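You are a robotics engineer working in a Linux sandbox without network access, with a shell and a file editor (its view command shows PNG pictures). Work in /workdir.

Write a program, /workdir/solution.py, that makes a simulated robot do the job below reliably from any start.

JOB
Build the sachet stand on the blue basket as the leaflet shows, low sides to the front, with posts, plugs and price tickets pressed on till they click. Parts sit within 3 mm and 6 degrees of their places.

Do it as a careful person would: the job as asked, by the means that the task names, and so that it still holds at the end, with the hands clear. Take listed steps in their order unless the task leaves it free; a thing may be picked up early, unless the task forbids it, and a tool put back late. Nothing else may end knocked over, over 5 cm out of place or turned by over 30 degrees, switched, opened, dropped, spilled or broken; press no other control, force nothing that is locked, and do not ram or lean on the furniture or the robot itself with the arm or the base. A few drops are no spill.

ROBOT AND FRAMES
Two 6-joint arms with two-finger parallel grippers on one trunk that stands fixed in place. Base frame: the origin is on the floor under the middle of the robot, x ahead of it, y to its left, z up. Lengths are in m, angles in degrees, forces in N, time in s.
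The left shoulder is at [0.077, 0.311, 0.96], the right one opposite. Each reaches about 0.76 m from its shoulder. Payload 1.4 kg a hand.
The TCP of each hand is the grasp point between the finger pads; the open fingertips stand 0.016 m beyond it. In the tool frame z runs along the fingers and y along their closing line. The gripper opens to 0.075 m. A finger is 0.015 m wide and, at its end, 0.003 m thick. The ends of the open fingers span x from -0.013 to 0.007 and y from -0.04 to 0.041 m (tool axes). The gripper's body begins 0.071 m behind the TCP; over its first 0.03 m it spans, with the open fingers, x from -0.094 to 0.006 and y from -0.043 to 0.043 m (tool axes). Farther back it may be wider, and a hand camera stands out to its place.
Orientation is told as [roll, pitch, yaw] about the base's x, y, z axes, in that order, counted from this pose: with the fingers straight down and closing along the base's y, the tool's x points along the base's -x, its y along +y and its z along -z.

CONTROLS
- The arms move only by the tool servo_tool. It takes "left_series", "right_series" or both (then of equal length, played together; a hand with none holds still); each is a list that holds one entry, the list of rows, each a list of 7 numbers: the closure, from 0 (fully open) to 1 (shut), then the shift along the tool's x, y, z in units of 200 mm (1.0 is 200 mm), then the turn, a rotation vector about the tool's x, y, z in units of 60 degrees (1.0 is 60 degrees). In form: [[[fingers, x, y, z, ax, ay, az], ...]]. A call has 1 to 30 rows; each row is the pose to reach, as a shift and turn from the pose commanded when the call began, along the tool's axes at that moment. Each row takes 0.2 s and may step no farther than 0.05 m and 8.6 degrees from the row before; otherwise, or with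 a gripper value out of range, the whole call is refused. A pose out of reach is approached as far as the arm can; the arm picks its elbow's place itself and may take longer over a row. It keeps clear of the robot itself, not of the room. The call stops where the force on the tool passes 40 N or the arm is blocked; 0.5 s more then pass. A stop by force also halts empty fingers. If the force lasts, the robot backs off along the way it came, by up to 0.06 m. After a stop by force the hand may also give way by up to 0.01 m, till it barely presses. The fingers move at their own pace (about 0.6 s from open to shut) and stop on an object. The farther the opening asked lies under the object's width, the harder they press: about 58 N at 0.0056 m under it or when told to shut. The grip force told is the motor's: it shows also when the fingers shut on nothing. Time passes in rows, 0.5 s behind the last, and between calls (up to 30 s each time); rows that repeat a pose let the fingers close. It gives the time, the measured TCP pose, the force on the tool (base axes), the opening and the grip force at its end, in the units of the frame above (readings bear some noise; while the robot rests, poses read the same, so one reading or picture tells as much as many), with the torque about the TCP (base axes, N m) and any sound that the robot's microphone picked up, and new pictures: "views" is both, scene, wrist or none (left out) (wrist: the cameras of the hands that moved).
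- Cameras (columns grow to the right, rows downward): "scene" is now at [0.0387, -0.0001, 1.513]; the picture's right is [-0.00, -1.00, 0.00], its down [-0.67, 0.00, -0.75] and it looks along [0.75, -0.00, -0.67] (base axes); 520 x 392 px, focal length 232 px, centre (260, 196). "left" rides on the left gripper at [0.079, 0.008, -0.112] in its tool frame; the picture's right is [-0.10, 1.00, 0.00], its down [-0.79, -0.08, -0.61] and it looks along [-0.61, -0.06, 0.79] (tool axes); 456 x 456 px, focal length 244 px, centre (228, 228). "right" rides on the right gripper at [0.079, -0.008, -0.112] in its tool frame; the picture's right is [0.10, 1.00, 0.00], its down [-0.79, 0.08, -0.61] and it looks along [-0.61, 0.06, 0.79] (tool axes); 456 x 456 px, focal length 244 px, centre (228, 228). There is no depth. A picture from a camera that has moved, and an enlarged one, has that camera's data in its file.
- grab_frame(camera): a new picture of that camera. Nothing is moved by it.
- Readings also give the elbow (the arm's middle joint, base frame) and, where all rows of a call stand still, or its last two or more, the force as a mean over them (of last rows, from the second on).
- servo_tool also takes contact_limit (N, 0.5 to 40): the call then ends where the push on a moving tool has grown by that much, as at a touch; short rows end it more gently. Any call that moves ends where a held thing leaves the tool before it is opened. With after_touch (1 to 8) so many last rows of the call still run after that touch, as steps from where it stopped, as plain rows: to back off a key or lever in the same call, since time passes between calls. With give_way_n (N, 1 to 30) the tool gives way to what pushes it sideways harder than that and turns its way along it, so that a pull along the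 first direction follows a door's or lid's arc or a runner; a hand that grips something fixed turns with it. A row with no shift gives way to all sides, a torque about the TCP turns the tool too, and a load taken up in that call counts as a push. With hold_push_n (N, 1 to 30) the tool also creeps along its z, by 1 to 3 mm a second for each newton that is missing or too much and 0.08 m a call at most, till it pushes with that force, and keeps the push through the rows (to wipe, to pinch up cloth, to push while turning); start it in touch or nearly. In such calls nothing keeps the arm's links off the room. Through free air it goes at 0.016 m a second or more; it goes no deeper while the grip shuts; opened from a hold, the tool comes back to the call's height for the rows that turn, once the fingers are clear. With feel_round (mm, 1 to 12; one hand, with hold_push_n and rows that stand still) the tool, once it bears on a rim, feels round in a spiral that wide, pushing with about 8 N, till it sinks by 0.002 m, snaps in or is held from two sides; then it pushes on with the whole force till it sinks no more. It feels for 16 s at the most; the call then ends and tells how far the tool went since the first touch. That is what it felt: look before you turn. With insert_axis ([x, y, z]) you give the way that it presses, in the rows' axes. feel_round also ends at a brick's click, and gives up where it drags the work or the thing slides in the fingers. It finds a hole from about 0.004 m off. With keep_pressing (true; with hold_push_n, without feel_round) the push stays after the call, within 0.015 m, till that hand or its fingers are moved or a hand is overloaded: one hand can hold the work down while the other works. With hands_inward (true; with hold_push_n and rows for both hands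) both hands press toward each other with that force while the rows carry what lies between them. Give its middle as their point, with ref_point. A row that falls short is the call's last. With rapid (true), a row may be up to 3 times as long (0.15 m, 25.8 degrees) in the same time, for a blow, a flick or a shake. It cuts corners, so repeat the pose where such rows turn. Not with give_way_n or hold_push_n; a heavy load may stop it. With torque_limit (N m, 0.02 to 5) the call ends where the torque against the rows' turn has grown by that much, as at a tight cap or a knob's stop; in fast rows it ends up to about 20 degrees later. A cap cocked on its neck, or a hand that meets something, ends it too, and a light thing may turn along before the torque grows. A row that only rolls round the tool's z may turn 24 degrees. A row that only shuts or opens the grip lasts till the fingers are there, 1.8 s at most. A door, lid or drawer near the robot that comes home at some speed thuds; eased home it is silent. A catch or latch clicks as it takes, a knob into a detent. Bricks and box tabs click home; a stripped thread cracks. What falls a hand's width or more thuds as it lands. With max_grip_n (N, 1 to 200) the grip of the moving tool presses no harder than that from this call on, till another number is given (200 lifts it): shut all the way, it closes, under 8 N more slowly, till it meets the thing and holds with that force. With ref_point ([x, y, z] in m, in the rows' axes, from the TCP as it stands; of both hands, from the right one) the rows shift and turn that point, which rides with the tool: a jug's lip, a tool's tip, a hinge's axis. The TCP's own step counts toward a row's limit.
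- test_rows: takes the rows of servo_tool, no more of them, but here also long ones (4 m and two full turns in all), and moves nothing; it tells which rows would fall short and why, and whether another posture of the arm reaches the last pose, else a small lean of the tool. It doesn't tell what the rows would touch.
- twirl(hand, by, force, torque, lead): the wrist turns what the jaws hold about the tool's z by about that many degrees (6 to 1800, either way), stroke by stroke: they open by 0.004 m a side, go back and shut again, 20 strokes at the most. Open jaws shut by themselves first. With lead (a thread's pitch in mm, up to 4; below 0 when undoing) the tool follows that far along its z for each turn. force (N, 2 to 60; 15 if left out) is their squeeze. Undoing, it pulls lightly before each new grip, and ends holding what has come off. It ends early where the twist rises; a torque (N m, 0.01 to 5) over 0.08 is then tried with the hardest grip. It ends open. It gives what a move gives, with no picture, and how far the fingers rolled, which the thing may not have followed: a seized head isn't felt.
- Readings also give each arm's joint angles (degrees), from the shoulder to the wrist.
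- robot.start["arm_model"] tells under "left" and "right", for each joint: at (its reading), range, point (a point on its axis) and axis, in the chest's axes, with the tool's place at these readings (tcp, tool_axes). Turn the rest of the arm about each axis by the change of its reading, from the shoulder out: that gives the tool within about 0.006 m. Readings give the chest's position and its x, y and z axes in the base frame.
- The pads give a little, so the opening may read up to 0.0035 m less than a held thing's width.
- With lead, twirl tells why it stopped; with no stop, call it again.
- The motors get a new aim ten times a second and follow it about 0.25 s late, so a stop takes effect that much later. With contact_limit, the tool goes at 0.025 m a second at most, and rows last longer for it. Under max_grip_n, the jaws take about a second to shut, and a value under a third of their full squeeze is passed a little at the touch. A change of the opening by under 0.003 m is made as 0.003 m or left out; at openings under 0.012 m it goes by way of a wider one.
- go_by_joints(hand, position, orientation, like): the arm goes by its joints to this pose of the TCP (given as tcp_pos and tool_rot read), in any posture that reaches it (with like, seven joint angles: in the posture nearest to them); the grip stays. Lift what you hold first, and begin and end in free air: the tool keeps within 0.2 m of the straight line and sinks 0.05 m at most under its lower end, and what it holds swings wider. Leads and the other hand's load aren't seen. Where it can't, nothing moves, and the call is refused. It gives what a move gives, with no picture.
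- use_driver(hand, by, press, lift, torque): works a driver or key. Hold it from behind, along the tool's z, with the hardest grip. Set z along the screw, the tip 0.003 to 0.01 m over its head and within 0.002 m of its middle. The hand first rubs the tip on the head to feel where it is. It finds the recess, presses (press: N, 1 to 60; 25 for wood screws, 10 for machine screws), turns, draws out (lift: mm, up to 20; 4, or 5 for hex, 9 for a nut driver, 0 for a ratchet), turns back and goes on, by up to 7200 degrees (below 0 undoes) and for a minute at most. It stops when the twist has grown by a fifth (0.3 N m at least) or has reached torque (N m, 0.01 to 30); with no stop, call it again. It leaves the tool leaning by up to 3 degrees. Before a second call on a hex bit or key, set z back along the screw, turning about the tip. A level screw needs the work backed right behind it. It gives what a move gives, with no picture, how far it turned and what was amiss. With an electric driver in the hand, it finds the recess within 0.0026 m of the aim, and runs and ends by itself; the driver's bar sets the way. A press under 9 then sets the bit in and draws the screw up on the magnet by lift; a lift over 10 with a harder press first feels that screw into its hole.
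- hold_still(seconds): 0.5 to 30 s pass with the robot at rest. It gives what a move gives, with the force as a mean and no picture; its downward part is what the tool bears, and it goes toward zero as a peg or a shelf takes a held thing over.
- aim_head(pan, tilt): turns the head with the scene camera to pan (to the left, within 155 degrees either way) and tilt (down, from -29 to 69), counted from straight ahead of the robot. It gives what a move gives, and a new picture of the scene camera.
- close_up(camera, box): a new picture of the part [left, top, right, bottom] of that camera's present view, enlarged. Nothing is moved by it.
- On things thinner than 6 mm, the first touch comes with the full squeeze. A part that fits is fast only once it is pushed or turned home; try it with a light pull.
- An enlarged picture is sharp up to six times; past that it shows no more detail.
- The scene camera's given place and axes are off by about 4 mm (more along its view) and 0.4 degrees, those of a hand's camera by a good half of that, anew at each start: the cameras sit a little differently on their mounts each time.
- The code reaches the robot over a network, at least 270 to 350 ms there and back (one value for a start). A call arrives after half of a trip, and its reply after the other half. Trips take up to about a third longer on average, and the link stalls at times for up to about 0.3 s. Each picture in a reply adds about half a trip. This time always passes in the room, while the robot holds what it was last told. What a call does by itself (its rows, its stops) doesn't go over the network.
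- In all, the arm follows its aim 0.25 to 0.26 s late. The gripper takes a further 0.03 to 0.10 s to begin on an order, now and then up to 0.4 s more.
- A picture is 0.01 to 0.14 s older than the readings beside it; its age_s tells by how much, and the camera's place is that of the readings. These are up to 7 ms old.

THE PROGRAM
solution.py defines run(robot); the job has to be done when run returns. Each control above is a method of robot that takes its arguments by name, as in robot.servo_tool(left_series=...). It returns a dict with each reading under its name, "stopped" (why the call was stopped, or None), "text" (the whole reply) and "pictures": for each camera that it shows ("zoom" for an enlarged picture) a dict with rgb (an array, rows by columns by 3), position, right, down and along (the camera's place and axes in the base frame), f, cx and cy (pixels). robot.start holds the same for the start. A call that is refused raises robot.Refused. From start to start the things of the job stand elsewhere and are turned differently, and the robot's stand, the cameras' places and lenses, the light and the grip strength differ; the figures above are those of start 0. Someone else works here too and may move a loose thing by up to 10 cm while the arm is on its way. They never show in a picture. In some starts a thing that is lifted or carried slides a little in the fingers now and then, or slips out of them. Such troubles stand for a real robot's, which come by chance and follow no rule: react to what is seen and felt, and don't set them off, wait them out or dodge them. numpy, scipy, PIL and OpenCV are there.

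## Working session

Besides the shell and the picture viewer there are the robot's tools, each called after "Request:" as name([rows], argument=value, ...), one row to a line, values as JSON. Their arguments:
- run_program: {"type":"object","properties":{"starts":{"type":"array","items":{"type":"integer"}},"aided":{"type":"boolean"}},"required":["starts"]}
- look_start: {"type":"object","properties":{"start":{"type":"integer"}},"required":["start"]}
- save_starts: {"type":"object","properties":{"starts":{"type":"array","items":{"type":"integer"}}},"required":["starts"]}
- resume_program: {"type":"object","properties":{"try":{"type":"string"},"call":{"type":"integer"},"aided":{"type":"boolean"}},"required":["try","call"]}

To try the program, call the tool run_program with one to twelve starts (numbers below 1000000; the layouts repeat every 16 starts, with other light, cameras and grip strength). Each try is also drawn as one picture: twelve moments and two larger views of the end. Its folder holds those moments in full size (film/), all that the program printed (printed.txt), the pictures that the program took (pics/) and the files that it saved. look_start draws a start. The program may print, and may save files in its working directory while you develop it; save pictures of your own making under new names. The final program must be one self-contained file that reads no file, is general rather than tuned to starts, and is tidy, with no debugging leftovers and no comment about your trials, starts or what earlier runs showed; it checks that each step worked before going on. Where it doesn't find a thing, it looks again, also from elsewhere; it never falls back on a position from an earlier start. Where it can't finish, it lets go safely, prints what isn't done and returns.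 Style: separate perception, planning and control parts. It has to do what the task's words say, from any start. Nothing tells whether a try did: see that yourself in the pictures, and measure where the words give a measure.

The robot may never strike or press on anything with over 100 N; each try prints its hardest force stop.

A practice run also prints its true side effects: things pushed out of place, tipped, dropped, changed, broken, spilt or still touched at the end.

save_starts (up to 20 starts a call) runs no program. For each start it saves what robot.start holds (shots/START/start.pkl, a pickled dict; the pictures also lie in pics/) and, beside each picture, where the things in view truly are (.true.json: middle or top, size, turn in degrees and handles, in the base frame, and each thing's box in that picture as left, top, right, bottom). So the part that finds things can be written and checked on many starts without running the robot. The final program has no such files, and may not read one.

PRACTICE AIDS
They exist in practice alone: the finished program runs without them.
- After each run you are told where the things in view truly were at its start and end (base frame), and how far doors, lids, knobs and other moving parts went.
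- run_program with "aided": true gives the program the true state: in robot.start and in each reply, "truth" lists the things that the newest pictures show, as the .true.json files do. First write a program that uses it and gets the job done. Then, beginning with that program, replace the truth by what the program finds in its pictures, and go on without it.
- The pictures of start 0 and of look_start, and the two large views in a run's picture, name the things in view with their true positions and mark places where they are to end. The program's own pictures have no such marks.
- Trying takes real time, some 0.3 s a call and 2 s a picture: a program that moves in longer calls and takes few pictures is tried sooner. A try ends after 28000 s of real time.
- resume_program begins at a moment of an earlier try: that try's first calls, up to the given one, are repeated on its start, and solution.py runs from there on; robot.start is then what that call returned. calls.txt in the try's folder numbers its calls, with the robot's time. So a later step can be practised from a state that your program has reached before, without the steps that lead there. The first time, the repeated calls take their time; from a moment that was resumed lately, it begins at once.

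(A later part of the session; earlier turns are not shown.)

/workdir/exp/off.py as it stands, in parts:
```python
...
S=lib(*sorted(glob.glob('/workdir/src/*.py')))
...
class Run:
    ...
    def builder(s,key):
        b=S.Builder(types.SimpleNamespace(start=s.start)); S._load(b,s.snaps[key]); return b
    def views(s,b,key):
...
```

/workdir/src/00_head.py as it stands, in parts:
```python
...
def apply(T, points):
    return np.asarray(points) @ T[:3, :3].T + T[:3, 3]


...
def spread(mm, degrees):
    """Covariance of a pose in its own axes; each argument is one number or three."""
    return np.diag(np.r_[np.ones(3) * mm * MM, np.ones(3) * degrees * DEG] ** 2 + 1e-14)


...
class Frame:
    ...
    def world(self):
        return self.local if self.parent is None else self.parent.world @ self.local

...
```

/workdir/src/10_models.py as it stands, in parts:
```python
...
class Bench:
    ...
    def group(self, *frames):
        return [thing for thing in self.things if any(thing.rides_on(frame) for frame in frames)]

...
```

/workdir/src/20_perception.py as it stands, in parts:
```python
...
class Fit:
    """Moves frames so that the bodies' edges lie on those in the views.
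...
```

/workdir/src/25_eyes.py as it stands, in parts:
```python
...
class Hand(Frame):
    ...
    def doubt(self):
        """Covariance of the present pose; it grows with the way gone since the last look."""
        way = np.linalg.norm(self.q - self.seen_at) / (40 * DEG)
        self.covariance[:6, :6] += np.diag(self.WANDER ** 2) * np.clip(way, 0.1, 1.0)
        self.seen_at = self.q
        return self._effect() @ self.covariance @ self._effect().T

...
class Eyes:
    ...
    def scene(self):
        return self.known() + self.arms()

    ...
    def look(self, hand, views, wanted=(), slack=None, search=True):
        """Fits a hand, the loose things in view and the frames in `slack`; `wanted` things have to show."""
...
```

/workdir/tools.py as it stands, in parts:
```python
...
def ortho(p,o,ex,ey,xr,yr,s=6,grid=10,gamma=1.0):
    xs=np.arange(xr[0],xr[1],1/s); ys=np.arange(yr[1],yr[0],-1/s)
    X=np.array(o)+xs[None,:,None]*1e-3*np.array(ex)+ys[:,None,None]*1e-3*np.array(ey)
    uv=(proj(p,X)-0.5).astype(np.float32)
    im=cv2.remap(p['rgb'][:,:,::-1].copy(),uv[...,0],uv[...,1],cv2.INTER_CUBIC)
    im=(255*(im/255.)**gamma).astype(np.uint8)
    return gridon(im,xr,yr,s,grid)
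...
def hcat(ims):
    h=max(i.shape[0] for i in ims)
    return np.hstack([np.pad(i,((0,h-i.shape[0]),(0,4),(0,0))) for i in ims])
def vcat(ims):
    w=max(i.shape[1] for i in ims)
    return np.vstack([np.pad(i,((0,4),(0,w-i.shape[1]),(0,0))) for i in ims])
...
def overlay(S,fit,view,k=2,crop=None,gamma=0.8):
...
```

```bash
cd /workdir && cat src/30_planning.py dev.py build.py exp/off.py exp/ed.py show.sh; cat exp/opt.py
```

```text
# ======================================================================================
# Planning
# ======================================================================================

Plan = namedtuple("Plan", "cost hand grasp source_turn seat_turn")
Slide = namedtuple("Slide", "cost handle goal plan")
NO_PLAN = Plan(np.inf, None, None, None, None)
NO_SLIDE = Slide(np.inf, None, None, None)
EASY_MOVE = 6.0


def cheapest(options):
    return min(options, key=lambda option: option[0])


def pinch(point, heading, tilt, beyond):
    """Tool pose on a part, with `point` of the part between the pads, `beyond` mm past the TCP."""
    return pose(tool_axes(heading, tilt), np.array(point) * MM) @ shift_mm(0, 0, -beyond)


def grasps(kind):
    """Ways to hold a kind of part, each with a cost."""
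    for tilt in range(20, 73, 4):
        cost = (tilt / 40) ** 2
        if kind == "post":
            yield cost, pinch((0, 0, 55), 0, tilt, 4)
        elif kind == "plug":
            yield cost, pinch((0, 0, 25), 0, tilt, 10)
        elif kind == "ticket":
            yield cost, pinch((0, 0, 28), 0, tilt, 9)
        elif kind == "divider":
            yield cost, pinch((0, 0, 44), 0, tilt, 5)
        elif kind == "basket":
            for x, y in itertools.product((0, -15, -30), both(95)):
                yield cost - x / 15, pinch((x, y, 35), 0, tilt, 5)
        elif kind == "header":
            for end, heading, more in itertools.product(both(1), range(5, 61, 5), (0, 2)):
                past_axis = (8 * np.sin(heading * DEG) - 1.8) / np.cos(heading * DEG)
                yield (cost + (55 - heading) ** 2 / 120,
                       pinch((0, 95 * end, 58), -heading * end, tilt + more, 16 - 0.8 * past_axis))
        else:
            yield cost, pinch((0, 0, 0), 0, tilt, 10)


def standing_off(kind, T, mm):
    """A tool pose backed away from a grasp: first along the fingers, as far as the kind needs it, then upward."""
    return shift_mm(0, 0, max(mm - kind.back, 0)) @ T @ shift_mm(0, 0, -min(mm, kind.back))


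def clearance(points, bodies, far=0.04):
    """Distance of each point from the bodies, up to `far`."""
    distance = np.full(len(points), far)
    centre, radius = ball_round(points)
    for body in bodies:
        T = inv(body.world)
        if np.linalg.norm(apply(T, centre) - body.ball[0]) < radius + body.ball[1] + far:
            local = apply(T, points)
            near = np.all((local > body.corners.min(0) - far) & (local < body.corners.max(0) + far), axis=1)
            if near.any():
                distance[near] = np.min([distance[near]] + [s.distance(local[near]) for s in body.solids], axis=0)
    return distance


class Sweep:
    """An arm with its hand at some opening and what it carries, as points that have to keep clear of bodies.

    The obstacles that ride on the thing `shunned` are given a wider berth.
    """

    def __init__(self, hand, opening, obstacles, carried=(), shunned=None):
        self.hand, self.obstacles = hand, obstacles
        self.shunned = [body for body in obstacles if body.root is shunned]
        jaws = [np.vstack([jaw.skin, jaw.corners[:4] + (0, 0, 3.7 * MM)]) + (0, k * opening / 2, 0)
                for jaw, k in zip(hand.fingers, both(1))]
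        rest = [apply(inv(hand.world) @ body.world, body.skin) for body in (hand, hand.camera, *carried)]
        self.points = np.vstack(jaws + rest)
        self.margins = np.minimum(3 * MM + 0.08 * np.linalg.norm(self.points, axis=1), 12 * MM)

    def hand_room(self, T):
        """The hand's least clearance at a pose, as a share of the margin wished for."""
        points = apply(T, self.points)
        gaps = [points[:, 2] - TABLE_Z, clearance(points, self.obstacles), clearance(points, self.shunned) - 12 * MM]
        return (gaps / self.margins).min()

    def room(self, T):
        places = self.hand.links_at(self.hand.joints_for(T))
        points = np.vstack([apply(place, link.skin[::5]) for link, place in zip(self.hand.links, places)][1:])
        gap = min(points[:, 2].min() - TABLE_Z, clearance(points, self.obstacles).min())
        return min(self.hand_room(T), gap / (15 * MM))

    def passes(self, route, wanted):
        """Whether a route of joint positions keeps the wanted room."""
        stations = np.vstack([np.linspace(a, b, 2 + int(np.abs(b - a) @ LEVERS / (2 * DEG)))[1:]
                              for a, b in zip(route, route[1:])])
        return all(self.room(self.hand.pose_at(q)) >= wanted for q in np.random.default_rng(0).permutation(stations))


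def strain(hand, T):
    """Cost of a posture: it grows near the joints' limits and as the wrist turns aside."""
    q = hand.joints_for(T)
    room = joint_room(q)
    return np.inf if room < 10 else (max(50 - room, 0) / 16) ** 2 + (q[4] / (40 * DEG)) ** 2 + max(22 - room, 0) / 2


def best_turn(sweep, place, grasp, kind, limit):
    """Cost and turn of the best among a part's like-looking turns for the hand to be at a place."""
    turns = [pose(turn("z", angle)) for angle in range(0, 360, kind.symmetry) if limit > 0]
    best = (np.inf, np.eye(4))
    for cost, k in sorted((strain(sweep.hand, place @ S @ grasp), k) for k, S in enumerate(turns)):
        if cost >= min(best[0], limit):
            break
        way = [standing_off(kind, place @ turns[k] @ grasp, mm) for mm in (0, 20, kind.overlap + 28)]
        if joint_room(sweep.hand.joints_for(way[-1])) > 6 and sweep.hand_room(way[0]) > 0.15:
            room = min(map(sweep.room, way))
            if room > 0.15:
                best = cheapest([best, (cost + 8 * max(1.2 - room, 0) ** 2, turns[k])])
    return best


def plan_move(part, seat, hands, things, stand, limit=np.inf):
    """The best hand and grasp for taking a part to a seat, if it costs less than `limit`."""
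    kind, best = KINDS[part.kind], NO_PLAN
    others = [thing for thing in things if not thing.rides_on(part)]
    for hand in hands:
        at_source = Sweep(hand, kind.opening * MM, others, shunned=None if part.root is stand else stand)
        at_seat, on_part = (Sweep(hand, kind.opening * MM, bodies) for bodies in (others, [part]))
        for cost, grasp in grasps(part.kind):
            taking, source_turn = best_turn(at_source, part.world, grasp, kind, limit - cost)
            if cost + taking < limit and on_part.hand_room(part.world @ grasp @ shift_mm(0, 0, -4)) > 0.15:
                putting, seat_turn = best_turn(at_seat, seat, grasp, kind, limit - cost - taking)
                if cost + taking + putting < limit:
                    limit = cost + taking + putting
                    best = Plan(limit, hand, grasp, source_turn, seat_turn)
    return best


def plan_slide(basket, goal, hands, bench):
    """The best hold for sliding a basket, with all that it bears, to a goal on the table."""
    start, best = basket.world, NO_SLIDE
    others = [thing for thing in bench.things if not thing.rides_on(basket)]
    for handle, hand in itertools.product(bench.handles(basket), hands):
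        kind = KINDS[handle.kind]
        before, after = (Sweep(hand, kind.opening * MM, things) for things in (bench.things, others))
        for cost, grasp in grasps(handle.kind):
            taking, S = best_turn(before, handle.world, grasp, kind, best.cost - cost)
            first, last = (T @ handle.local @ S @ grasp for T in (start, goal))
            cost += taking + strain(hand, last)
            if cost < best.cost:
                room = min(map(after.room, (between(first, last, 0.5), last, standing_off(kind, last, 30))))
                cost += 8 * max(1.2 - room, 0) ** 2 if room > 0.3 else np.inf
                best = cheapest([best, Slide(cost, handle, goal, Plan(cost, hand, grasp, S, S))])
    return best


def free_places(basket, things):
    """Places on the table to which a basket can slide, with a cost, the nearest first."""
    start, others = basket.world, [thing for thing in things if not thing.rides_on(basket)]
    skin = np.vstack([apply(inv(start) @ t.world, t.skin[::3]) for t in things if t.rides_on(basket)])
    moves = itertools.product(range(-120, 16, 15), range(-160, 161, 20))
    for x, y in sorted(moves, key=lambda move: np.hypot(*move))[1:]:
        way = [shift_mm(k * x, k * y) @ start for k in (0.5, 1.0)]
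        if all(clearance(apply(T, skin), others).min() > 8 * MM for T in way):
            yield 3 + np.hypot(x, y) / 25, way[-1]


def plan_help(part, bearer, seat, hands, bench, limit):
    """A slide of the part's basket or of the stand after which the move costs less than `limit`."""
    options, least = [], EASY_MOVE
    if part.kind == "header":
        least = plan_move(part, bearer.world @ seat, hands, bench.group(part.root), bench.stand).cost
    for basket in {part.root, bearer.root} & set(bench.baskets.values()):
        start = basket.world
        for cost, goal in list(free_places(basket, bench.things)):
            to_spend = min([limit] + [option[0] + 0.5 for option in options]) - cost
            if to_spend > least:
                basket.put(goal)
                cost += plan_move(part, bearer.world @ seat, hands, bench.things, bench.stand, to_spend).cost
                basket.put(start)
                options.append((cost, basket, goal))
    for cost, basket, goal in sorted(options, key=lambda option: option[0]):
        slide = plan_slide(basket, goal, hands, bench) if cost < limit else NO_SLIDE
        if slide.handle:
            return slide
    return NO_SLIDE


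def plan_route(sweep, goal):
    """Joint positions that lead a hand to a pose with as much room as can be had, or None."""
    hand, ends = sweep.hand, (sweep.hand.world, goal)

    def aside(T, height, back):
        home = unit((ARM_BASE[hand.side] - T[:3, 3]) * (1, 1, 0))
        return hand.joints_for(pose(None, back * home + max(height - T[2, 3], 0) * UP) @ T)

    top, first, last = max(T[2, 3] for T in ends), hand.q, hand.joints_for(goal)
    routes = [[first, last]]
    for rise, *backs in itertools.product((-0.08, 0, 0.03, 0.07, 0.13, 0.2), (0, 0.06, 0.15), (0, 0.06, 0.15)):
        vias = [aside(T, top + rise, back) for T, back in zip(ends, backs)]
        if min(map(joint_room, vias)) > 5:
            routes.append([first, *vias, last])
    routes.sort(key=lambda route: np.linalg.norm(np.diff(route, axis=0), axis=1).sum())
    most = min(1.8, *map(sweep.room, ends))
    for wanted in (most - 0.2, min(most - 0.3, 0.6)):
        route = next((route for route in routes if sweep.passes(route, wanted)), None)
        route = route or winding_route(sweep, first, last, wanted)
        if route:
            return route
    return None


def winding_route(sweep, first, last, wanted):
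    """A route found by growing a random tree from each of its ends till the two meet, or None."""
    random, trees = np.random.default_rng(0), ([[first]], [[last]])

    def nearest(tree, q):
        return min(tree, key=lambda branch: np.abs(branch[-1] - q) @ LEVERS)

    for k in range(600):
        aim = first + random.uniform() * (last - first) + random.normal(size=6) * 8 * DEG / LEVERS
        branch = nearest(trees[k % 2], aim)
        q = branch[-1] + (aim - branch[-1]) * min(1, random.uniform(4, 25) * DEG / (np.abs(aim - branch[-1]) @ LEVERS))
        if joint_room(q) > 5 and sweep.passes([branch[-1], q], wanted):
            trees[k % 2].append(branch + [q])
            head, tail = (nearest(tree, q) for tree in trees)
            if sweep.passes([head[-1], tail[-1]], wanted):
                return head + tail[::-1]
    return None


def rest_pose(side):
    return pose(tool_axes(0, 15), (0.29, 0.45 if side == "left" else -0.45, 1.0))


def leaflet_steps():
    """The leaflet's order: kind and colour of each part, the basket that bears it and its place there."""
    for below, colour in zip((None, *TIERS), TIERS):
        if below:
            yield "basket", colour, below, (0, 0, TIER)
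        yield "ticket", colour, colour, (-60, TICKET_LEFT, LOW_RIM - CLIP)
        yield "divider", "white", colour, (0, 0, FLOOR)
        if colour != TIERS[-1]:
            for corner in ("rear right", "front right", "rear left", "front left"):
                yield "post", colour, colour, (*CORNERS[corner], RIM - PEG)
    yield "header", "yellow", TIERS[-1], (60, 0, RIM - PEG)
    for corner in ("front left", "front right"):
        yield "plug", "white", TIERS[-1], (*CORNERS[corner], RIM - PEG)


# ---- development hooks ----
import pickle as _pk, time as _tm, traceback as _tb, os as _os
np.set_printoptions(suppress=True, precision=2, linewidth=200)
_D = dict(call=0, pic=0, log=[], n=0, truth=[])
class _Rec:
    def __init__(s, robot): s._r = robot; s.start = robot.start; s.Refused = robot.Refused
    def __getattr__(s, name):
        def f(**kw):
            r = getattr(s._r, name)(**kw); _D['call'] += 1
            if r.get('pictures'): _D['pic'] += 1
            if r.get('truth'): _D['truth'] = r['truth']
            _D['log'].append((name, kw, {**r, 'pictures': {k: {**p, 'rgb': None} for k, p in r.get('pictures', {}).items()}}))
            if 'time' in r: _D['last'] = r
            extra = [l for l in r['text'].split('\n') if any(w in l for w in ('sound', 'click', 'thud', 'heard', 'short', 'left the', 'reach'))]
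            if r['stopped'] or extra: print('   !! call', _D['call'], r['stopped'] or '', extra)
            return r
        return f
def _overlay(fit, view, k=1.5):
    im = (255 * (np.clip(view.rgb, 0, 255)[:, :, ::-1] / 255) ** 0.8).astype(np.uint8)
    im = cv2.resize(im, None, fx=k, fy=k, interpolation=cv2.INTER_CUBIC)
    for e, h in fit.matches:
        if e.view is view:
            uv = (view.project(apply(e.body.world, e.points))[0] + 0.5) * k - 0.5
            for q, ok in zip(uv, h): cv2.circle(im, (int(q[0] * 16), int(q[1] * 16)), 16, (255, 255, 0) if ok else (255, 0, 255), -1, cv2.LINE_AA, 4)
    return im
_run0 = Fit.run
def _run(s, *a, **k):
    t = _tm.process_time(); _run0(s, *a, **k); _D['n'] += 1
    if not s.views: return s
    ims = [_overlay(s, v) for v in s.views]; H = max(i.shape[0] for i in ims)
    cv2.imwrite('fit%03d.jpg' % _D['n'], np.hstack([np.pad(i, ((0, H - i.shape[0]), (0, 4), (0, 0))) for i in ims]))
    out = []
    for f, a0 in zip(s.frames, s.anchors):
        v = to_vector(inv(a0) @ f.local); b = [x for x in s.bodies if x.rides_on(f)]
        sh, n = s.support(*b) if b else (0, 0)
        if isinstance(f, Thing): out.append('%s %.2f/%d %.1f' % (f.name[:6], sh, n, np.linalg.norm(v[:3]) * 1e3))
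        else: out.append('%s %s%s' % (f.name, np.round(v[:3] * 1e3, 1), np.round(v[3:] / DEG, 1)) + (' %.2f/%d' % (sh, n) if n and not isinstance(f, Hand) else ''))
    print('   fit%03d c%d p%d %.1fs %.2f/%d |' % (_D['n'], _D['call'], _D['pic'], _tm.process_time() - t, *s.support()), ' | '.join(out))
    return s
Fit.run = _run
_job = run
def run(robot):
    t = _tm.time()
    try: _job(_Rec(robot))
    except Exception: print(_tb.format_exc())
    _pk.dump((dict(robot.start), _D['log']), open('log.pkl', 'wb'))
    print('calls', _D['call'], 'pics', _D['pic'], 'real %.0f s' % (_tm.time() - t), 'cpu %.0f' % _tm.process_time(), ' ' * 2500)
if 'Builder' in globals():
    _LAST = globals().get('_LAST', 99)
    def _restore(h): h._believe(h.state)
    def _dump(b):
        fr = b.bench.things + [h.grip for h in b.hands]
        return dict(call=_D['call'], b={k: v for k, v in vars(b).items() if k in ('done', 'home', 'seat_turn')},
            things=[(t.local, t.doubt, None if t.parent is None else fr.index(t.parent)) for t in b.bench.things],
            hands=[({k: getattr(h, k) for k in ('state', 'covariance', 'gain', 'q', 'seen_at', 'width')}, h.camera.local, h.grip.local,
                    {k: getattr(b.arms[h], k) for k in ('command', 'load', 'closure', 'adrift', 'motors', 'lag')}) for h in b.hands],
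            eyes=({k: getattr(b.eyes, k) for k in ('camera_doubt', 'gain')}, {**b.eyes.whole, 'rgb': None}, b.eyes.head.local, b.eyes.camera.local, [fr.index(t) for t in b.eyes.missing]))
    def _load(b, d):
        fr = b.bench.things + [h.grip for h in b.hands]; vars(b).update(d['b'])
        for t, (l, c, p) in zip(b.bench.things, d['things']): t.local, t.doubt, t.parent = l.copy(), c, None if p is None else fr[p]
        for h, (v, c, g, a) in zip(b.hands, d['hands']):
            vars(h).update({k: np.copy(x) if isinstance(x, np.ndarray) else x for k, x in v.items()}); h.camera.local, h.grip.local = c, g; vars(b.arms[h]).update(a); _restore(h)
        v, w, b.eyes.head.local, b.eyes.camera.local, m = d['eyes']; vars(b.eyes).update(v)
        b.eyes.whole = {**w, 'rgb': np.zeros((392, 520, 3))}; b.eyes.missing = {fr[k] for k in m}
    _init0 = Builder.__init__
    def _init(s, robot):
        _D['b'] = s
        if '_SNAP' not in globals(): return _init0(s, robot)
        import base64
        d = _pk.loads(base64.b64decode(_SNAP)); _D['call'] = d['call']; _D['last'] = d['last']
        pic = dict(right=[1, 0, 0], down=[0, 1, 0], along=[0, 0, 1], position=[0, 0, 0])
        robot.start = {**d['last'], 'pictures': dict(left=pic, right=pic)}
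        _init0(s, robot); _load(s, d); s.get_ready = lambda: None
    Builder.__init__ = _init
    def _snap(name):
        with open('snaps.pkl', 'ab') as f: _pk.dump((name, {**_dump(_D['b']), 'pic': _D['pic'], 'last': {k: v for k, v in _D['last'].items() if k not in ('pictures', 'text', 'truth')}}), f)
    _mount0 = Builder.mount
    def _mount(s, part, bearer, seat, *a, **k):
        print('=== step', s.done, part.name, 'call', _D['call'], 'time', _D['last']['time'], 'cpu %.0f' % _tm.process_time())
        _snap('step%d' % s.done); _D['part'] = (part, bearer, seat)
        if s.done >= _LAST: raise RuntimeError('dev stop')
        return _mount0(s, part, bearer, seat, *a, **k)
    Builder.mount = _mount
    _look0 = Eyes.look
    def _look(s, *a, **k):
        _snap('fit%03d' % (_D['n'] + 1)); r = _look0(s, *a, **k); _say('seen'); return r
    Eyes.look = _look
    _survey0 = Eyes.survey
    def _survey(s, *a, **k):
        if s.whole: _snap('survey%d' % _D['call'])
        r = _survey0(s, *a, **k); print('   survey: missing', [t.name for t in s.missing]); return r
    Eyes.survey = _survey
    def _say(tag, arm=None):
        if 'part' not in _D: return
        part, bearer, seat = _D['part']; M = inv(bearer.world @ seat) @ part.world
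        if np.linalg.norm(M[:3, 3]) > 0.045: return
        yaw = (yaw_of(M) + KINDS[part.kind].symmetry / 2) % KINDS[part.kind].symmetry - KINDS[part.kind].symmetry / 2
        print('     %s c%d' % (tag, _D['call']), np.round(M[:3, 3] / MM, 1), np.round([M[0, 2] / DEG, M[1, 2] / DEG, yaw], 1), 'F', _D['last'][arm.side + '_force'] if arm else '')
    def _hook(name):
        f0 = getattr(Arm, name)
        def f(s, *a, **k):
            c = _D['call']; r = f0(s, *a, **k)
            if name == 'settle':
                m = to_vector(inv(a[0]) @ s.hand.world); print('   settle', _D['call'] - c, np.round(a[0][:3, :3] @ m[:3] / MM, 1), np.round(m[3:] / DEG, 1))
            if name == 'fingers' and a[0] == 0: print('   width', s.hand.width)
            _say(name + (' %.0f' % np.linalg.norm(a[1]) if name == 'bear' else ''), s); return r
        setattr(Arm, name, f)
    for _n in ('settle', 'shift', 'bear', 'fingers'): _hook(_n)
    _hold0 = Builder.take_hold
    def _hold(s, hand, part, grasp, *a, **k):
        print('   hold', hand.side, part.name, 'tilt %.0f' % (180 - lean_of(grasp)), 'hd %.0f' % yaw_of(grasp @ pose(turn('y', 180))), np.round(grasp[:3, 3] / MM), 'q', np.round(hand.joints_for(part.world @ grasp) / DEG))
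        return _hold0(s, hand, part, grasp, *a, **k)
    Builder.take_hold = _hold
"""build.py [extra files]: concatenates src/*.py (+ dev hooks + extras) into solution.py; 'final' = src only"""
import glob,sys
a=sys.argv[1:]
s=''.join(open(f).read() for f in sorted(glob.glob('/workdir/src/*.py'))).rstrip()+'\n'
if a!=['final']:
    for f in a+['/workdir/dev.py']: s+='\n\n'+open(f).read()
open('/workdir/solution.py','w').write(s); print(len(s.splitlines()),'lines')
"""offline replay helpers"""
from tools import *
import sys,os
np.set_printoptions(suppress=True,precision=2,linewidth=200)
S=lib(*sorted(glob.glob('/workdir/src/*.py')))
_dev=open('/workdir/dev.py').read()
import textwrap
exec(textwrap.dedent(_dev[_dev.index('    def _dump(b)'):_dev.index('    _init0 =')]),S.__dict__)
OLD=lib(*sorted(glob.glob('/workdir/bak/src_014/[012]*.py')))
def _restore(h):
    if len(h.state)==24: return h._believe(h.state)
    o=OLD.Hand.__new__(OLD.Hand); o.side=h.side; o.state=h.state; T=o.pose_at(h.q)
    h._believe(np.r_[o._terms(h.q)@o.state[:15],np.zeros(6),o.state[15:18],0,0,0,o.state[18:],0,0,0]); h.covariance=np.diag((S.Hand.SIGMA*.05)**2)
S._restore=_restore
def snaps(run):
    out={}
    with open(f'/workdir/runs/{run}/snaps.pkl','rb') as f:
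        while 1:
            try: k,d=pickle.load(f); out.setdefault(k,d)
            except EOFError: return out
class Run:
    def __init__(s,run):
        s.run=run; s.start,s.log=pickle.load(open(f'/workdir/runs/{run}/log.pkl','rb')); s.snaps=snaps(run)
        files=[f for f in sorted(glob.glob(f'/workdir/runs/{run}/pics/*.png'),key=lambda f:int(os.path.basename(f).split('_')[0])) if '/000_' not in f]
        calls=[n for n,(a,kw,r) in enumerate(s.log) if r['pictures']]
        s.files=dict(zip(calls,files)); s.ok=len(files)==len(calls)
    def pic(s,n):
        p=dict(list(s.log[n][2]['pictures'].values())[0]); p['rgb']=cv2.imread(s.files[n])[:,:,::-1].copy(); return p
    def builder(s,key):
        b=S.Builder(types.SimpleNamespace(start=s.start)); S._load(b,s.snaps[key]); return b
    def views(s,b,key):
        n=s.snaps[key]['call']-1; out=[]; hand=None
        while n in s.files:
            cam=s.log[n][1].get('camera','scene'); p=s.pic(n)
            if cam=='scene': out.insert(0,S.View(p,b.eyes.camera,b.eyes.gain))
            else: hand=b.hands[S.HANDS.index(cam)]; out.insert(0,S.View(p,hand.camera,hand.gain))
            n-=1
        return hand,out
def sub(f,a,b,n=1):
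    f='/workdir/'+f
    s=open(f).read(); assert s.count(a)>=1,(f,a); assert n==0 or s.count(a)==1,('many',f,a); open(f,'w').write(s.replace(a,b))
def cut(f,a,z,b):
    """replace from marker a up to (not including) marker z (None = end)"""
    f='/workdir/'+f
    s=open(f).read(); assert s.count(a)==1,(f,a,s.count(a)); i=s.index(a); j=len(s) if z is None else s.index(z,i+1); open(f,'w').write(s[:i]+b+s[j:])
#!/bin/bash
# show.sh run from to : printed.txt between steps, compact
awk -v a="$2" -v b="$3" '/^=== step/{s=$3} s!=""&&s>=a&&s<=b' runs/$1/printed.txt | sed -E 's/ +/ /g; s/\[ /[/g; s/ \]/]/g; s/ p[0-9]+ [0-9.]+s//; s/\| [a-z ]{5,6} +(0\.[6-9]|1\.0)[0-9]\/[0-9]+ 0\.[0-9] ?//g; s/\| [a-z ]{5,6} +0.00\/0 0.0 ?//g; s/-0\.([] ])/0\1/g; s/\.([] ])/\1/g; s/,//g' | cut -c1-220
```

```bash
cd /workdir && ls shots | head -30; ls shots/0/pics; ./py - <<'E'
import json
d=json.load(open('shots/0/pics/000_scene.true.json'))
for t in (d if isinstance(d,list) else d.get('things',d)):
    print(t)
E
cat tools.py; cat exp/t41.py
```

```text
0
1
10
11
12
13
14
15
2
3
4
5
6
7
8
9
000_left.json
000_left.png
000_left.true.json
000_right.json
000_right.png
000_right.true.json
000_scene.json
000_scene.png
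000_scene.true.json
{'name': 'blue basket', 'centre': [0.635, -0.045, 0.762], 'size': [0.212, 0.142, 0.044], 'yaw': -97.0, 'tilt': 0, 'foot_top_z': [0.74, 0.784], 'box': [242, 217, 297, 253]}
{'name': 'red basket', 'centre': [0.733, 0.218, 0.762], 'size': [0.212, 0.142, 0.044], 'yaw': -117.0, 'tilt': 0, 'foot_top_z': [0.74, 0.784], 'box': [180, 197, 238, 241]}
{'name': 'basket divider', 'centre': [0.526, -0.256, 0.774], 'size': [0.003, 0.115, 0.052], 'yaw': -94.0, 'tilt': 0, 'foot_top_z': [0.748, 0.8]}
{'name': 'green basket', 'centre': [0.692, -0.35, 0.762], 'size': [0.212, 0.142, 0.044], 'yaw': -92.0, 'tilt': 0, 'foot_top_z': [0.74, 0.784], 'box': [326, 235, 339, 240]}
{'name': 'basket divider', 'centre': [0.523, -0.296, 0.774], 'size': [0.003, 0.115, 0.052], 'yaw': -94.0, 'tilt': 0, 'foot_top_z': [0.748, 0.8], 'box': [336, 245, 344, 277]}
{'name': 'header sign', 'centre': [0.769, -0.043, 0.781], 'size': [0.206, 0.016, 0.066], 'yaw': -90.0, 'tilt': 0, 'foot_top_z': [0.748, 0.814], 'box': [246, 203, 280, 213]}
{'name': 'blue price ticket', 'centre': [0.491, -0.106, 0.769], 'size': [0.038, 0.01, 0.034], 'yaw': -96.0, 'tilt': 0, 'foot_top_z': [0.752, 0.786]}
{'name': 'blue post', 'centre': [0.488, 0.304, 0.788], 'size': [0.018, 0.018, 0.081], 'yaw': -87.0, 'tilt': 0, 'foot_top_z': [0.748, 0.829], 'box': [168, 257, 177, 271]}
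{'name': 'blue post', 'centre': [0.49, 0.264, 0.788], 'size': [0.018, 0.018, 0.081], 'yaw': -87.0, 'tilt': 0, 'foot_top_z': [0.748, 0.829], 'box': [180, 257, 189, 270]}
{'name': 'blue post', 'centre': [0.492, 0.224, 0.788], 'size': [0.018, 0.018, 0.081], 'yaw': -87.0, 'tilt': 0, 'foot_top_z': [0.748, 0.829], 'box': [192, 256, 200, 270]}
{'name': 'blue post', 'centre': [0.494, 0.184, 0.788], 'size': [0.018, 0.018, 0.081], 'yaw': -87.0, 'tilt': 0, 'foot_top_z': [0.748, 0.829], 'box': [204, 256, 211, 269]}
{'name': 'red price ticket', 'centre': [0.503, 0.01, 0.769], 'size': [0.038, 0.01, 0.034], 'yaw': -96.0, 'tilt': 0, 'foot_top_z': [0.752, 0.786], 'box': [251, 260, 262, 268]}
{'name': 'red post', 'centre': [0.532, 0.306, 0.788], 'size': [0.018, 0.018, 0.081], 'yaw': -87.0, 'tilt': 0, 'foot_top_z': [0.748, 0.829], 'box': [171, 246, 180, 260]}
{'name': 'red post', 'centre': [0.534, 0.266, 0.788], 'size': [0.018, 0.018, 0.081], 'yaw': -87.0, 'tilt': 0, 'foot_top_z': [0.748, 0.829], 'box': [183, 246, 191, 259]}
{'name': 'red post', 'centre': [0.536, 0.226, 0.788], 'size': [0.018, 0.018, 0.081], 'yaw': -87.0, 'tilt': 0, 'foot_top_z': [0.748, 0.829], 'box': [194, 245, 201, 259]}
{'name': 'red post', 'centre': [0.538, 0.186, 0.788], 'size': [0.018, 0.018, 0.081], 'yaw': -87.0, 'tilt': 0, 'foot_top_z': [0.748, 0.829], 'box': [205, 245, 212, 258]}
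import numpy as np, cv2, json
def loadpic(f):
    p={k:(np.array(v) if isinstance(v,list) else v) for k,v in json.load(open(f[:-4]+'.json')).items()}
    p['rgb']=cv2.imread(f)[:,:,::-1].copy(); return p
def proj(p,X):
    d=np.asarray(X)-p['position']; z=d@p['along']
    return np.stack([p['cx']+p['f']*(d@p['right'])/z,p['cy']+p['f']*(d@p['down'])/z],-1)
def ortho(p,o,ex,ey,xr,yr,s=6,grid=10,gamma=1.0):
    xs=np.arange(xr[0],xr[1],1/s); ys=np.arange(yr[1],yr[0],-1/s)
    X=np.array(o)+xs[None,:,None]*1e-3*np.array(ex)+ys[:,None,None]*1e-3*np.array(ey)
    uv=(proj(p,X)-0.5).astype(np.float32)
    im=cv2.remap(p['rgb'][:,:,::-1].copy(),uv[...,0],uv[...,1],cv2.INTER_CUBIC)
    im=(255*(im/255.)**gamma).astype(np.uint8)
    return gridon(im,xr,yr,s,grid)
def gridon(im,xr,yr,s,grid):
    g=im.copy()
    for x in np.arange(np.ceil(xr[0]/grid)*grid,xr[1],grid):
        u=int(round((x-xr[0])*s)); cv2.line(g,(u,0),(u,im.shape[0]),(255,0,255),1)
    for y in np.arange(np.ceil(yr[0]/grid)*grid,yr[1],grid):
        v=int(round((yr[1]-y)*s)); cv2.line(g,(0,v),(im.shape[1],v),(255,0,255),1)
    im=cv2.addWeighted(im,0.7,g,0.3,0)
    for x in np.arange(np.ceil(xr[0]/grid)*grid,xr[1],grid): cv2.putText(im,'%g'%x,(int((x-xr[0])*s)+1,10),0,0.33,(255,255,255),1)
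    for y in np.arange(np.ceil(yr[0]/grid)*grid,yr[1],grid): cv2.putText(im,'%g'%y,(0,int((yr[1]-y)*s)-1),0,0.33,(255,255,255),1)
    return im
def hcat(ims):
    h=max(i.shape[0] for i in ims)
    return np.hstack([np.pad(i,((0,h-i.shape[0]),(0,4),(0,0))) for i in ims])
def vcat(ims):
    w=max(i.shape[1] for i in ims)
    return np.vstack([np.pad(i,((0,4),(0,w-i.shape[1]),(0,0))) for i in ims])
import glob,types,pickle,time
def lib(*files):
    m=types.ModuleType('sol'); import sys; sys.modules['sol']=m
    for f in files or sorted(glob.glob('/workdir/src/*.py')): exec(compile(open(f).read(),f,'exec'),m.__dict__)
    return m
def overlay(S,fit,view,k=2,crop=None,gamma=0.8):
    im=(255*(np.clip(view.rgb,0,255)[:,:,::-1]/255)**gamma).astype(np.uint8)
    im=cv2.resize(im,None,fx=k,fy=k,interpolation=cv2.INTER_CUBIC)
    for e,h in fit.matches:
        if e.view is view:
            uv=(view.project(S.apply(e.body.world,e.points))[0]+0.5)*k-0.5
            for q,ok in zip(uv,h): cv2.circle(im,(int(q[0]*16),int(q[1]*16)),16,(255,255,0) if ok else (255,0,255),-1,cv2.LINE_AA,4)
    if crop: im=im[int(crop[1]*k):int(crop[3]*k),int(crop[0]*k):int(crop[2]*k)]
    return im
from off import *
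import time
R=Run(sys.argv[1]); key=sys.argv[2]
b=R.builder(key); h,V=R.views(b,key); T0=h.world.copy()
part=[t for t in b.bench.things if t.name==sys.argv[3]]
t=time.time(); fit=b.eyes.look(h,V,part); print(time.time()-t,fit.support(),fit.support(*part),S.to_vector(S.inv(T0)@h.world)*np.repeat([1e3,57.3],3))
cv2.imwrite('/tmp/m.png',np.hstack([overlay(S,fit,v,1.5) for v in V][:1]))
```

```bash
cd /workdir && ./show.sh 019_start17 16 16 | tail -90
```

```text
=== step 16 yellow header call 635 time 1491.2 cpu 161
 hold right blue pillar tilt 68 hd 0 [-9 0 4] q [39 45 113 -44 22 14]
 fit141 c639 0.72/429 | right [-0.6 -0.8 -1.3][0.2 0 -0.2] | post r 0.18/17 0.4 
 fit142 c639 0.71/432 | right [-0.5 -1.1 -1.3][0.1 0 -0.2] | post r 0.18/17 0.4 
 fit143 c639 0.72/431 | right [-0.5 -1.1 -1.3][0.1 0.1 -0.2] | post r 0.18/17 0.4 
 settle 1 [-1.5 0.4 0.8] [0.1 0.1 -0.1]
 fit144 c642 0.69/297 | right [0.3 0.4 0.2][0 0 0] 
 fit145 c642 0.69/297 | right [0.2 0.7 0.8][0 0 0.1] 
 fit146 c642 0.69/297 | right [0.2 0.7 0.8][0 0 0.1] 
 settle 1 [-0.3 0.7 -0.8] [0 0.2 0.2]
 width 0.0168
 fit147 c651 0.83/895 | right [0.3 -0.4 0.2][-0.1 -0.1 0.1] | blue b 0.82/694 13.6 | post r 0.10/20 0.4 
 hold left yellow header tilt 72 hd -50 [-6 103 61] q [-15 79 43 -16 32 15]
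 fit148 c659 0.77/317 | left [2.9 -7.5 1.1][1.1 0.6 0] | blue b 0.56/145 0.7 | header 0.95/172 1.4
 settle 4 [-0.2 -0.1 -0.8] [0.2 0 -0.1]
 fit149 c665 0.75/347 | left [1.8 -3 0.5][0.4 0.2 0.1] | blue b 0.60/127 1.3 | header 0.84/220 1.6
 settle 3 [-0.7 -0.2 -1.3] [-0.2 0 -0.2]
 width 0.0147
 fit150 c670 0.80/327 | left [1.4 -1.1 0.1][0.3 0.2 0.1] | blue b 0.58/122 1.5 | header 0.92/92 1.0 | grip [0 -0.5 -2.6][-1.3 -1.1 0] 0.95/113
 fit151 c675 0.87/795 | left [-0.8 -1.6 0.1][0.4 0 0.2] | blue b 0.88/567 3.3 | header 0.78/82 3.7 | grip [0.8 -0.1 -1.3][-0.4 -0.1 -0.2] 0.87/146
 fit152 c678 0.86/212 | left [-8.5 7.6 -0.5][-1.3 -1.4 -0.5] | grip [0.3 -0.1 -0.3][-0.4 -0.2 0.2] 0.85/148
 fit153 c681 0.90/583 | left [-0.6 3.9 0.7][-0.5 -0.1 -0.4] | header 1.00/6 1.0 | grip [-1.2 -0.7 2.5][0 -1 1.4] 0.83/221
 seen c681 [6.6 -1.7 27.1] [-2 0.3 -0.3] F 
 settle 2 [0 -1 -0.3] [0 -0.3 0]
 settle c683 [-0.1 -1.1 16.5] [-0.2 0.2 0] F [4.8 -2.3 -0.5]
 shift c684 [1.2 -2.4 14.7] [-0.5 0.8 0.3] F [2.1 -1.8 3.1]
 shift c685 [1.4 -3 14.8] [-0.7 1 0.3] F [0.2 0.4 3.1]
 shift c686 [2.6 -3.8 15.6] [-1 1.3 0.4] F [1.0 0.7 1.5]
 fit154 c690 0.88/611 | left [0.4 -0.8 0.6][0.1 0 -0.1] | grip [0.4 -0.3 -0.1][-0.1 -0.1 0.3] 0.78/223
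 seen c690 [-2 -1.3 21.5] [-0.4 0.3 -0.3] F 
 settle 3 [0.4 0 -1.3] [0.1 -0.2 0.1]
 settle c693 [-0.7 -0.3 15.5] [-0.2 0.2 -0.1] F [-2.4 0.9 -0.5]
 shift c694 [-0.3 -0.8 10.9] [-0.3 0.3 -0.2] F [0.4 0.3 2.4]
 shift c695 [1.5 -1.7 11] [-0.7 0.6 0] F [0.6 0.3 3.9]
 shift c696 [2.4 -2.8 11.8] [-1.1 1.1 0] F [-0.1 0.3 3.3]
 fit155 c700 0.87/648 | left [-0.4 -0.3 0][0 -0.1 0] | blue b 0.94/383 1.1 | grip [-0.3 -0.1 0.2][0 0.5 0.1] 0.78/254
 seen c700 [-0.8 0.5 19.7] [0.1 0 0.4] F 
 settle 3 [0.2 0.7 -2.2] [0.1 -0.2 -0.2]
 settle c703 [1.3 0.3 14.8] [0.1 0.3 0] F [-5.7 3.3 -2.0]
 shift c704 [2 -0.3 10.9] [-0.1 0.4 -0.1] F [0.4 -0.1 2.9]
 shift c705 [3.3 -1.7 11.6] [-0.5 0.9 -0.1] F [0.0 0.0 3.3]
 shift c706 [5.4 -1.9 11.6] [-0.9 1.2 0.1] F [0.5 -0.5 2.3]
 bear 6 c707 [4.7 -2.8 10.3] [0.3 2.1 0.6] F [-4.8 2.4 4.4]
 fit156 c711 0.89/613 | left [0.3 0.7 0.1][-0.1 0 0] | blue b 0.95/378 2.0 | header 1.00/11 2.4 | grip [-0.1 -0.1 -0.4][-0.2 -0.3 0.1] 0.78/224
 seen c711 [1.6 3.2 19.2] [-0.7 0.1 1.1] F 
 settle 2 [0 -1 0.3] [0.2 -0.3 0.1]
 settle c713 [-1 0 17.3] [-0.2 0.3 -0.2] F [-2.9 1.2 -0.3]
 shift c714 [-0.2 0.2 12] [-0.3 0.2 -0.1] F [-0.2 -0.6 1.6]
 shift c715 [1.9 -1.4 12.8] [-0.9 0.8 0] F [0.6 -0.5 3.5]
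 shift c716 [3.3 -2 13.2] [-1.2 1.1 0] F [0.0 -0.3 2.8]
 fit157 c720 0.89/641 | left [-0.6 -0.2 -0.3][0 0 0] | grip [0.2 0.1 0.3][0.2 0.2 -0.1] 0.78/255
 seen c720 [-0.6 -0.5 21.5] [0 0.4 0.3] F 
 settle 3 [0.6 -0.2 -2.1] [-0.1 -0.2 0]
 settle c723 [1.3 -1.7 14.7] [-0.1 0.2 0.1] F [2.1 -0.1 -1.7]
 shift c724 [2.2 -3.4 13.8] [-0.7 0.7 0.1] F [-4.1 3.1 -0.2]
 shift c725 [4.3 -4.9 14.9] [-1.4 1.3 0.1] F [1.4 -0.4 1.9]
 shift c726 [4.9 -5.6 15.3] [-1.6 1.5 0] F [0.2 0.3 2.0]
 fit158 c730 0.89/639 | left [0.2 -0.3 0.1][0 0 -0.1] | grip [-0.1 -0.1 0][-0.1 0.2 0] 0.78/254
 seen c730 [-0.8 -0.8 21.4] [-0.1 0.2 0.2] F 
 settle 1 [-0.4 0 1.2] [-0.1 0 -0.2]
 settle c731 [-2.1 0.1 17.9] [0.1 0.1 0.2] F [5.4 -2.9 1.5]
 shift c732 [-1.2 -0.7 13] [-0.2 0.5 0.3] F [0.6 -1.3 1.8]
 shift c733 [-0.9 -1.7 13.4] [-0.5 0.9 0.2] F [-0.8 -0.2 3.1]
 shift c734 [1.1 -2.6 14.3] [-1 1.3 0.4] F [0.6 0.2 3.5]
 fit159 c738 0.89/647 | left [-0.3 -0.5 0.1][0 0 0] | grip [-0.1 0 0.4][0 0 0.1] 0.81/264
 seen c738 [-0.9 -2.3 21.5] [-0.2 0.5 -0.3] F 
 settle 1 [-0.6 0.2 -1.1] [0.1 -0.1 0.2]
 settle c739 [1.4 0.4 15.4] [-0.1 0 -0.2] F [-0.4 0.2 0.6]
 shift c740 [1.8 -0.1 10.2] [-0.2 0 -0.3] F [0.0 -0.1 3.2]
 shift c741 [2.5 -0.8 10.2] [-0.5 0.5 -0.5] F [-0.1 -0.5 3.2]
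 shift c742 [3.8 -1.6 10.8] [-0.9 0.9 -0.4] F [-1.0 -0.3 2.7]
 bear 6 c743 [2.5 -0.4 0.4] [-0.1 0.3 -0.4] F [-1.5 -0.4 7.1]
 fingers c745 [3.1 -1.1 2.3] [-0.5 0.4 -0.4] F [2.1 -2.1 0.5]
 shift c746 [0 0 0] [0 0 0] F [-1.6 0.8 -1.7]
 fit160 c748 0.92/640 | left [0 -0.2 0.2][-0.1 0 0.3] | blue b 0.92/630 1.2 | yellow 0.89/238 1.5
 seen c748 [-1.3 0.3 0.7] [1.7 0.3 -0.2] F 
```

```bash
cd /workdir && cat > exp/t50.py <<'E'
from off import *
ims=[]
for run,key in [('019_start17','fit160')]:
    R=Run(run); b=R.builder(key); h,V=R.views(b,key)
    part=[t for t in b.bench.things if t.kind=='header'][0]
    bodies=[t for t in b.bench.group(b.bench.stand) if t is not part]
    fit=S.Fit(V,bodies,b.eyes.scene(),{h:h.doubt(),b.bench.stand:S.spread([2,2,.1],[.05,.05,1])}).run(False)
    T=part.world
    v=V[-1]
    p=dict(rgb=np.clip(v.rgb,0,255).astype(np.uint8),position=v.camera.world[:3,3],right=v.camera.world[:3,0],down=v.camera.world[:3,1],along=v.camera.world[:3,2],f=v.f,cx=v.centre[0]+.5,cy=v.centre[1]+.5)
    ims.append(ortho(p,S.apply(T,(-0.0018,0,0)),-T[:3,1],T[:3,2],(-115,115),(-5,85),6,10,0.7))
cv2.imwrite('/tmp/m.png',vcat(ims))
E
./py exp/t50.py
```

```text
(no output)
```

View /tmp/m.png

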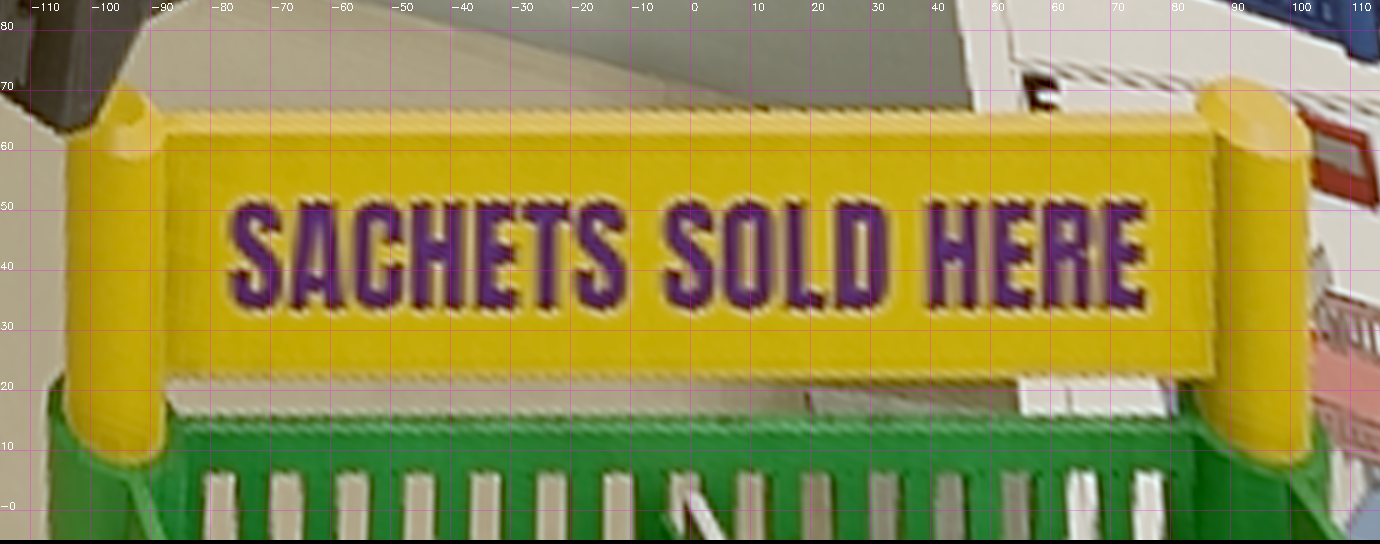

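```bash
cd /workdir && cat > exp/t51.py <<'E'
from off import *
ims=[]
for run,key in [('019_start17','fit157')]:
    R=Run(run); b=R.builder(key); h,V=R.views(b,key)
    part=[t for t in b.bench.things if t.kind=='header'][0]
    fit=b.eyes.look(h,V,[part],{h.grip:b.FRESH_GRIP},search=False)
    ims=[overlay(S,fit,v,2.2,gamma=.6) for v in V]
cv2.imwrite('/tmp/m.png',hcat(ims))
E
./py exp/t51.py; cat exp/ba.py
```

```text
from tools import *
S=lib(*sorted(glob.glob('src/[012]0*.py'))); F=S.Frame; box,lathe=S.box,S.lathe
def locate(solids,pts):
    """linear weights: point = f(solids)"""
    best=np.full(len(pts),1e9); info=np.zeros((len(pts),6))
    for k,s in enumerate(solids):
        if not s.traced: continue
        if isinstance(s,S.Round):
            (c0,r0),(c1,r1)=s.rings; t=np.clip((pts[:,2]-c0[2])/(c1[2]-c0[2]),0,1); u=S.unit(pts[:,:2]-c0[:2])
            q=c0+t[:,None]*(c1-c0)+np.c_[u,0*t]*(r0+t*(r1-r0))[:,None]; d=np.linalg.norm(q-pts,axis=1); m=d<best-1e-9
            best[m]=d[m]; info[m]=np.c_[0*t+k,0*t,0*t,t,u][m]
        else:
            for i,j in s.edges:
                a,b=s.corners[i],s.corners[j]; t=np.clip((pts-a)@(b-a)/((b-a)@(b-a)),0,1); d=np.linalg.norm(a+t[:,None]*(b-a)-pts,axis=1); m=d<best-1e-9
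                best[m]=d[m]; info[m]=np.c_[0*t+k,0*t+i,0*t+j,t,0*t,0*t][m]
    return info
def rebuild(solids,info):
    out=np.zeros((len(info),3))
    for k in np.unique(info[:,0]).astype(int):
        m=info[:,0]==k; s=solids[k]; t=info[m,3:4]
        if isinstance(s,S.Round):
            (c0,r0),(c1,r1)=s.rings; out[m]=c0+t*(c1-c0)+np.c_[info[m,4:6],0*t]*(r0+t*(r1-r0))
        else: out[m]=s.corners[info[m,1].astype(int)]*(1-t)+t*s.corners[info[m,2].astype(int)]
    return out
def adjust(P,makers,jobs,loose,spans=(8,5,3,2.5),psig=1.5):
    """makers: body->fn(P); jobs: (view,bodies,scene)"""
    names=list(P); P0=dict(P); fit=S.Fit([],[],[],loose)
    for span in spans:
        cache={}
        for b,mk in makers.items():
            b.solids=mk(P); used=set()
            class D(dict):
                def __getitem__(s,k): used.add(k); return P[k]
            mk(D()); cache[b]={n:mk({**P,n:P[n]+0.01}) for n in used}
        Js=[];O=[];M=[];FL=[];G=[]
        for v,bodies,scene in jobs:
            for b in bodies:
                e=S.Edges(v,b,scene)
                if not len(e): continue
                o,m=e.candidates(span); Jp=np.zeros((len(e),len(names)))
                if b in cache:
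                    info=locate(b.solids,e.points); u0=v.project(S.apply(b.world,rebuild(b.solids,info)))[0]
                    for n,sol in cache[b].items(): Jp[:,names.index(n)]=((v.project(S.apply(b.world,rebuild(sol,info)))[0]-u0)*e.across).sum(1)/0.01
                Js.append(np.c_[np.einsum('ni,nij->nj',e.across,e.motion(fit.frames)),Jp]);O.append(o);M.append(m);G.append(e)
        J=np.vstack(Js);O=np.vstack(O);M=np.vstack(M)
        from scipy.linalg import block_diag
        K=block_diag(np.linalg.inv(fit.prior),np.eye(len(names))/psig**2); off=np.r_[fit._offset(),[P[n]-P0[n] for n in names]]; ch=0*off
        for w in np.geomspace(span/2,.3,10):
            sg=np.hypot(w,.5); miss=(O-(J@ch)[:,None])/sg; be=M*np.exp(-.5*miss**2); t=be.sum(1); we=t/(t+.15)/(2*sg)**2; wa=(be*O).sum(1)/(t+1e-12)
            I=J.T@(we[:,None]*J)+K; ch=np.linalg.solve(I,J.T@(we*wa)-K@off)
        fit._move(ch[:-len(names)])
        for n,c in zip(names,ch[-len(names):]): P[n]+=c
        hits=((abs(miss)<2.2)&(M>.08)).any(1); print(span,len(J),hits.mean(),np.sqrt(np.average((wa-J@ch)**2,weights=we)))
    sd=np.sqrt(np.diag(np.linalg.inv(I)))[-len(names):]
    print(' '.join('%s=%.1f%s'%(n,P[n],'?' if s>.4 else '') for n,s in zip(names,sd)))
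    for b,mk in makers.items(): b.solids=mk(P)
    fit.matches=list(zip(G,np.split(hits,np.cumsum([len(e) for e in G])[:-1])))
    return fit
```

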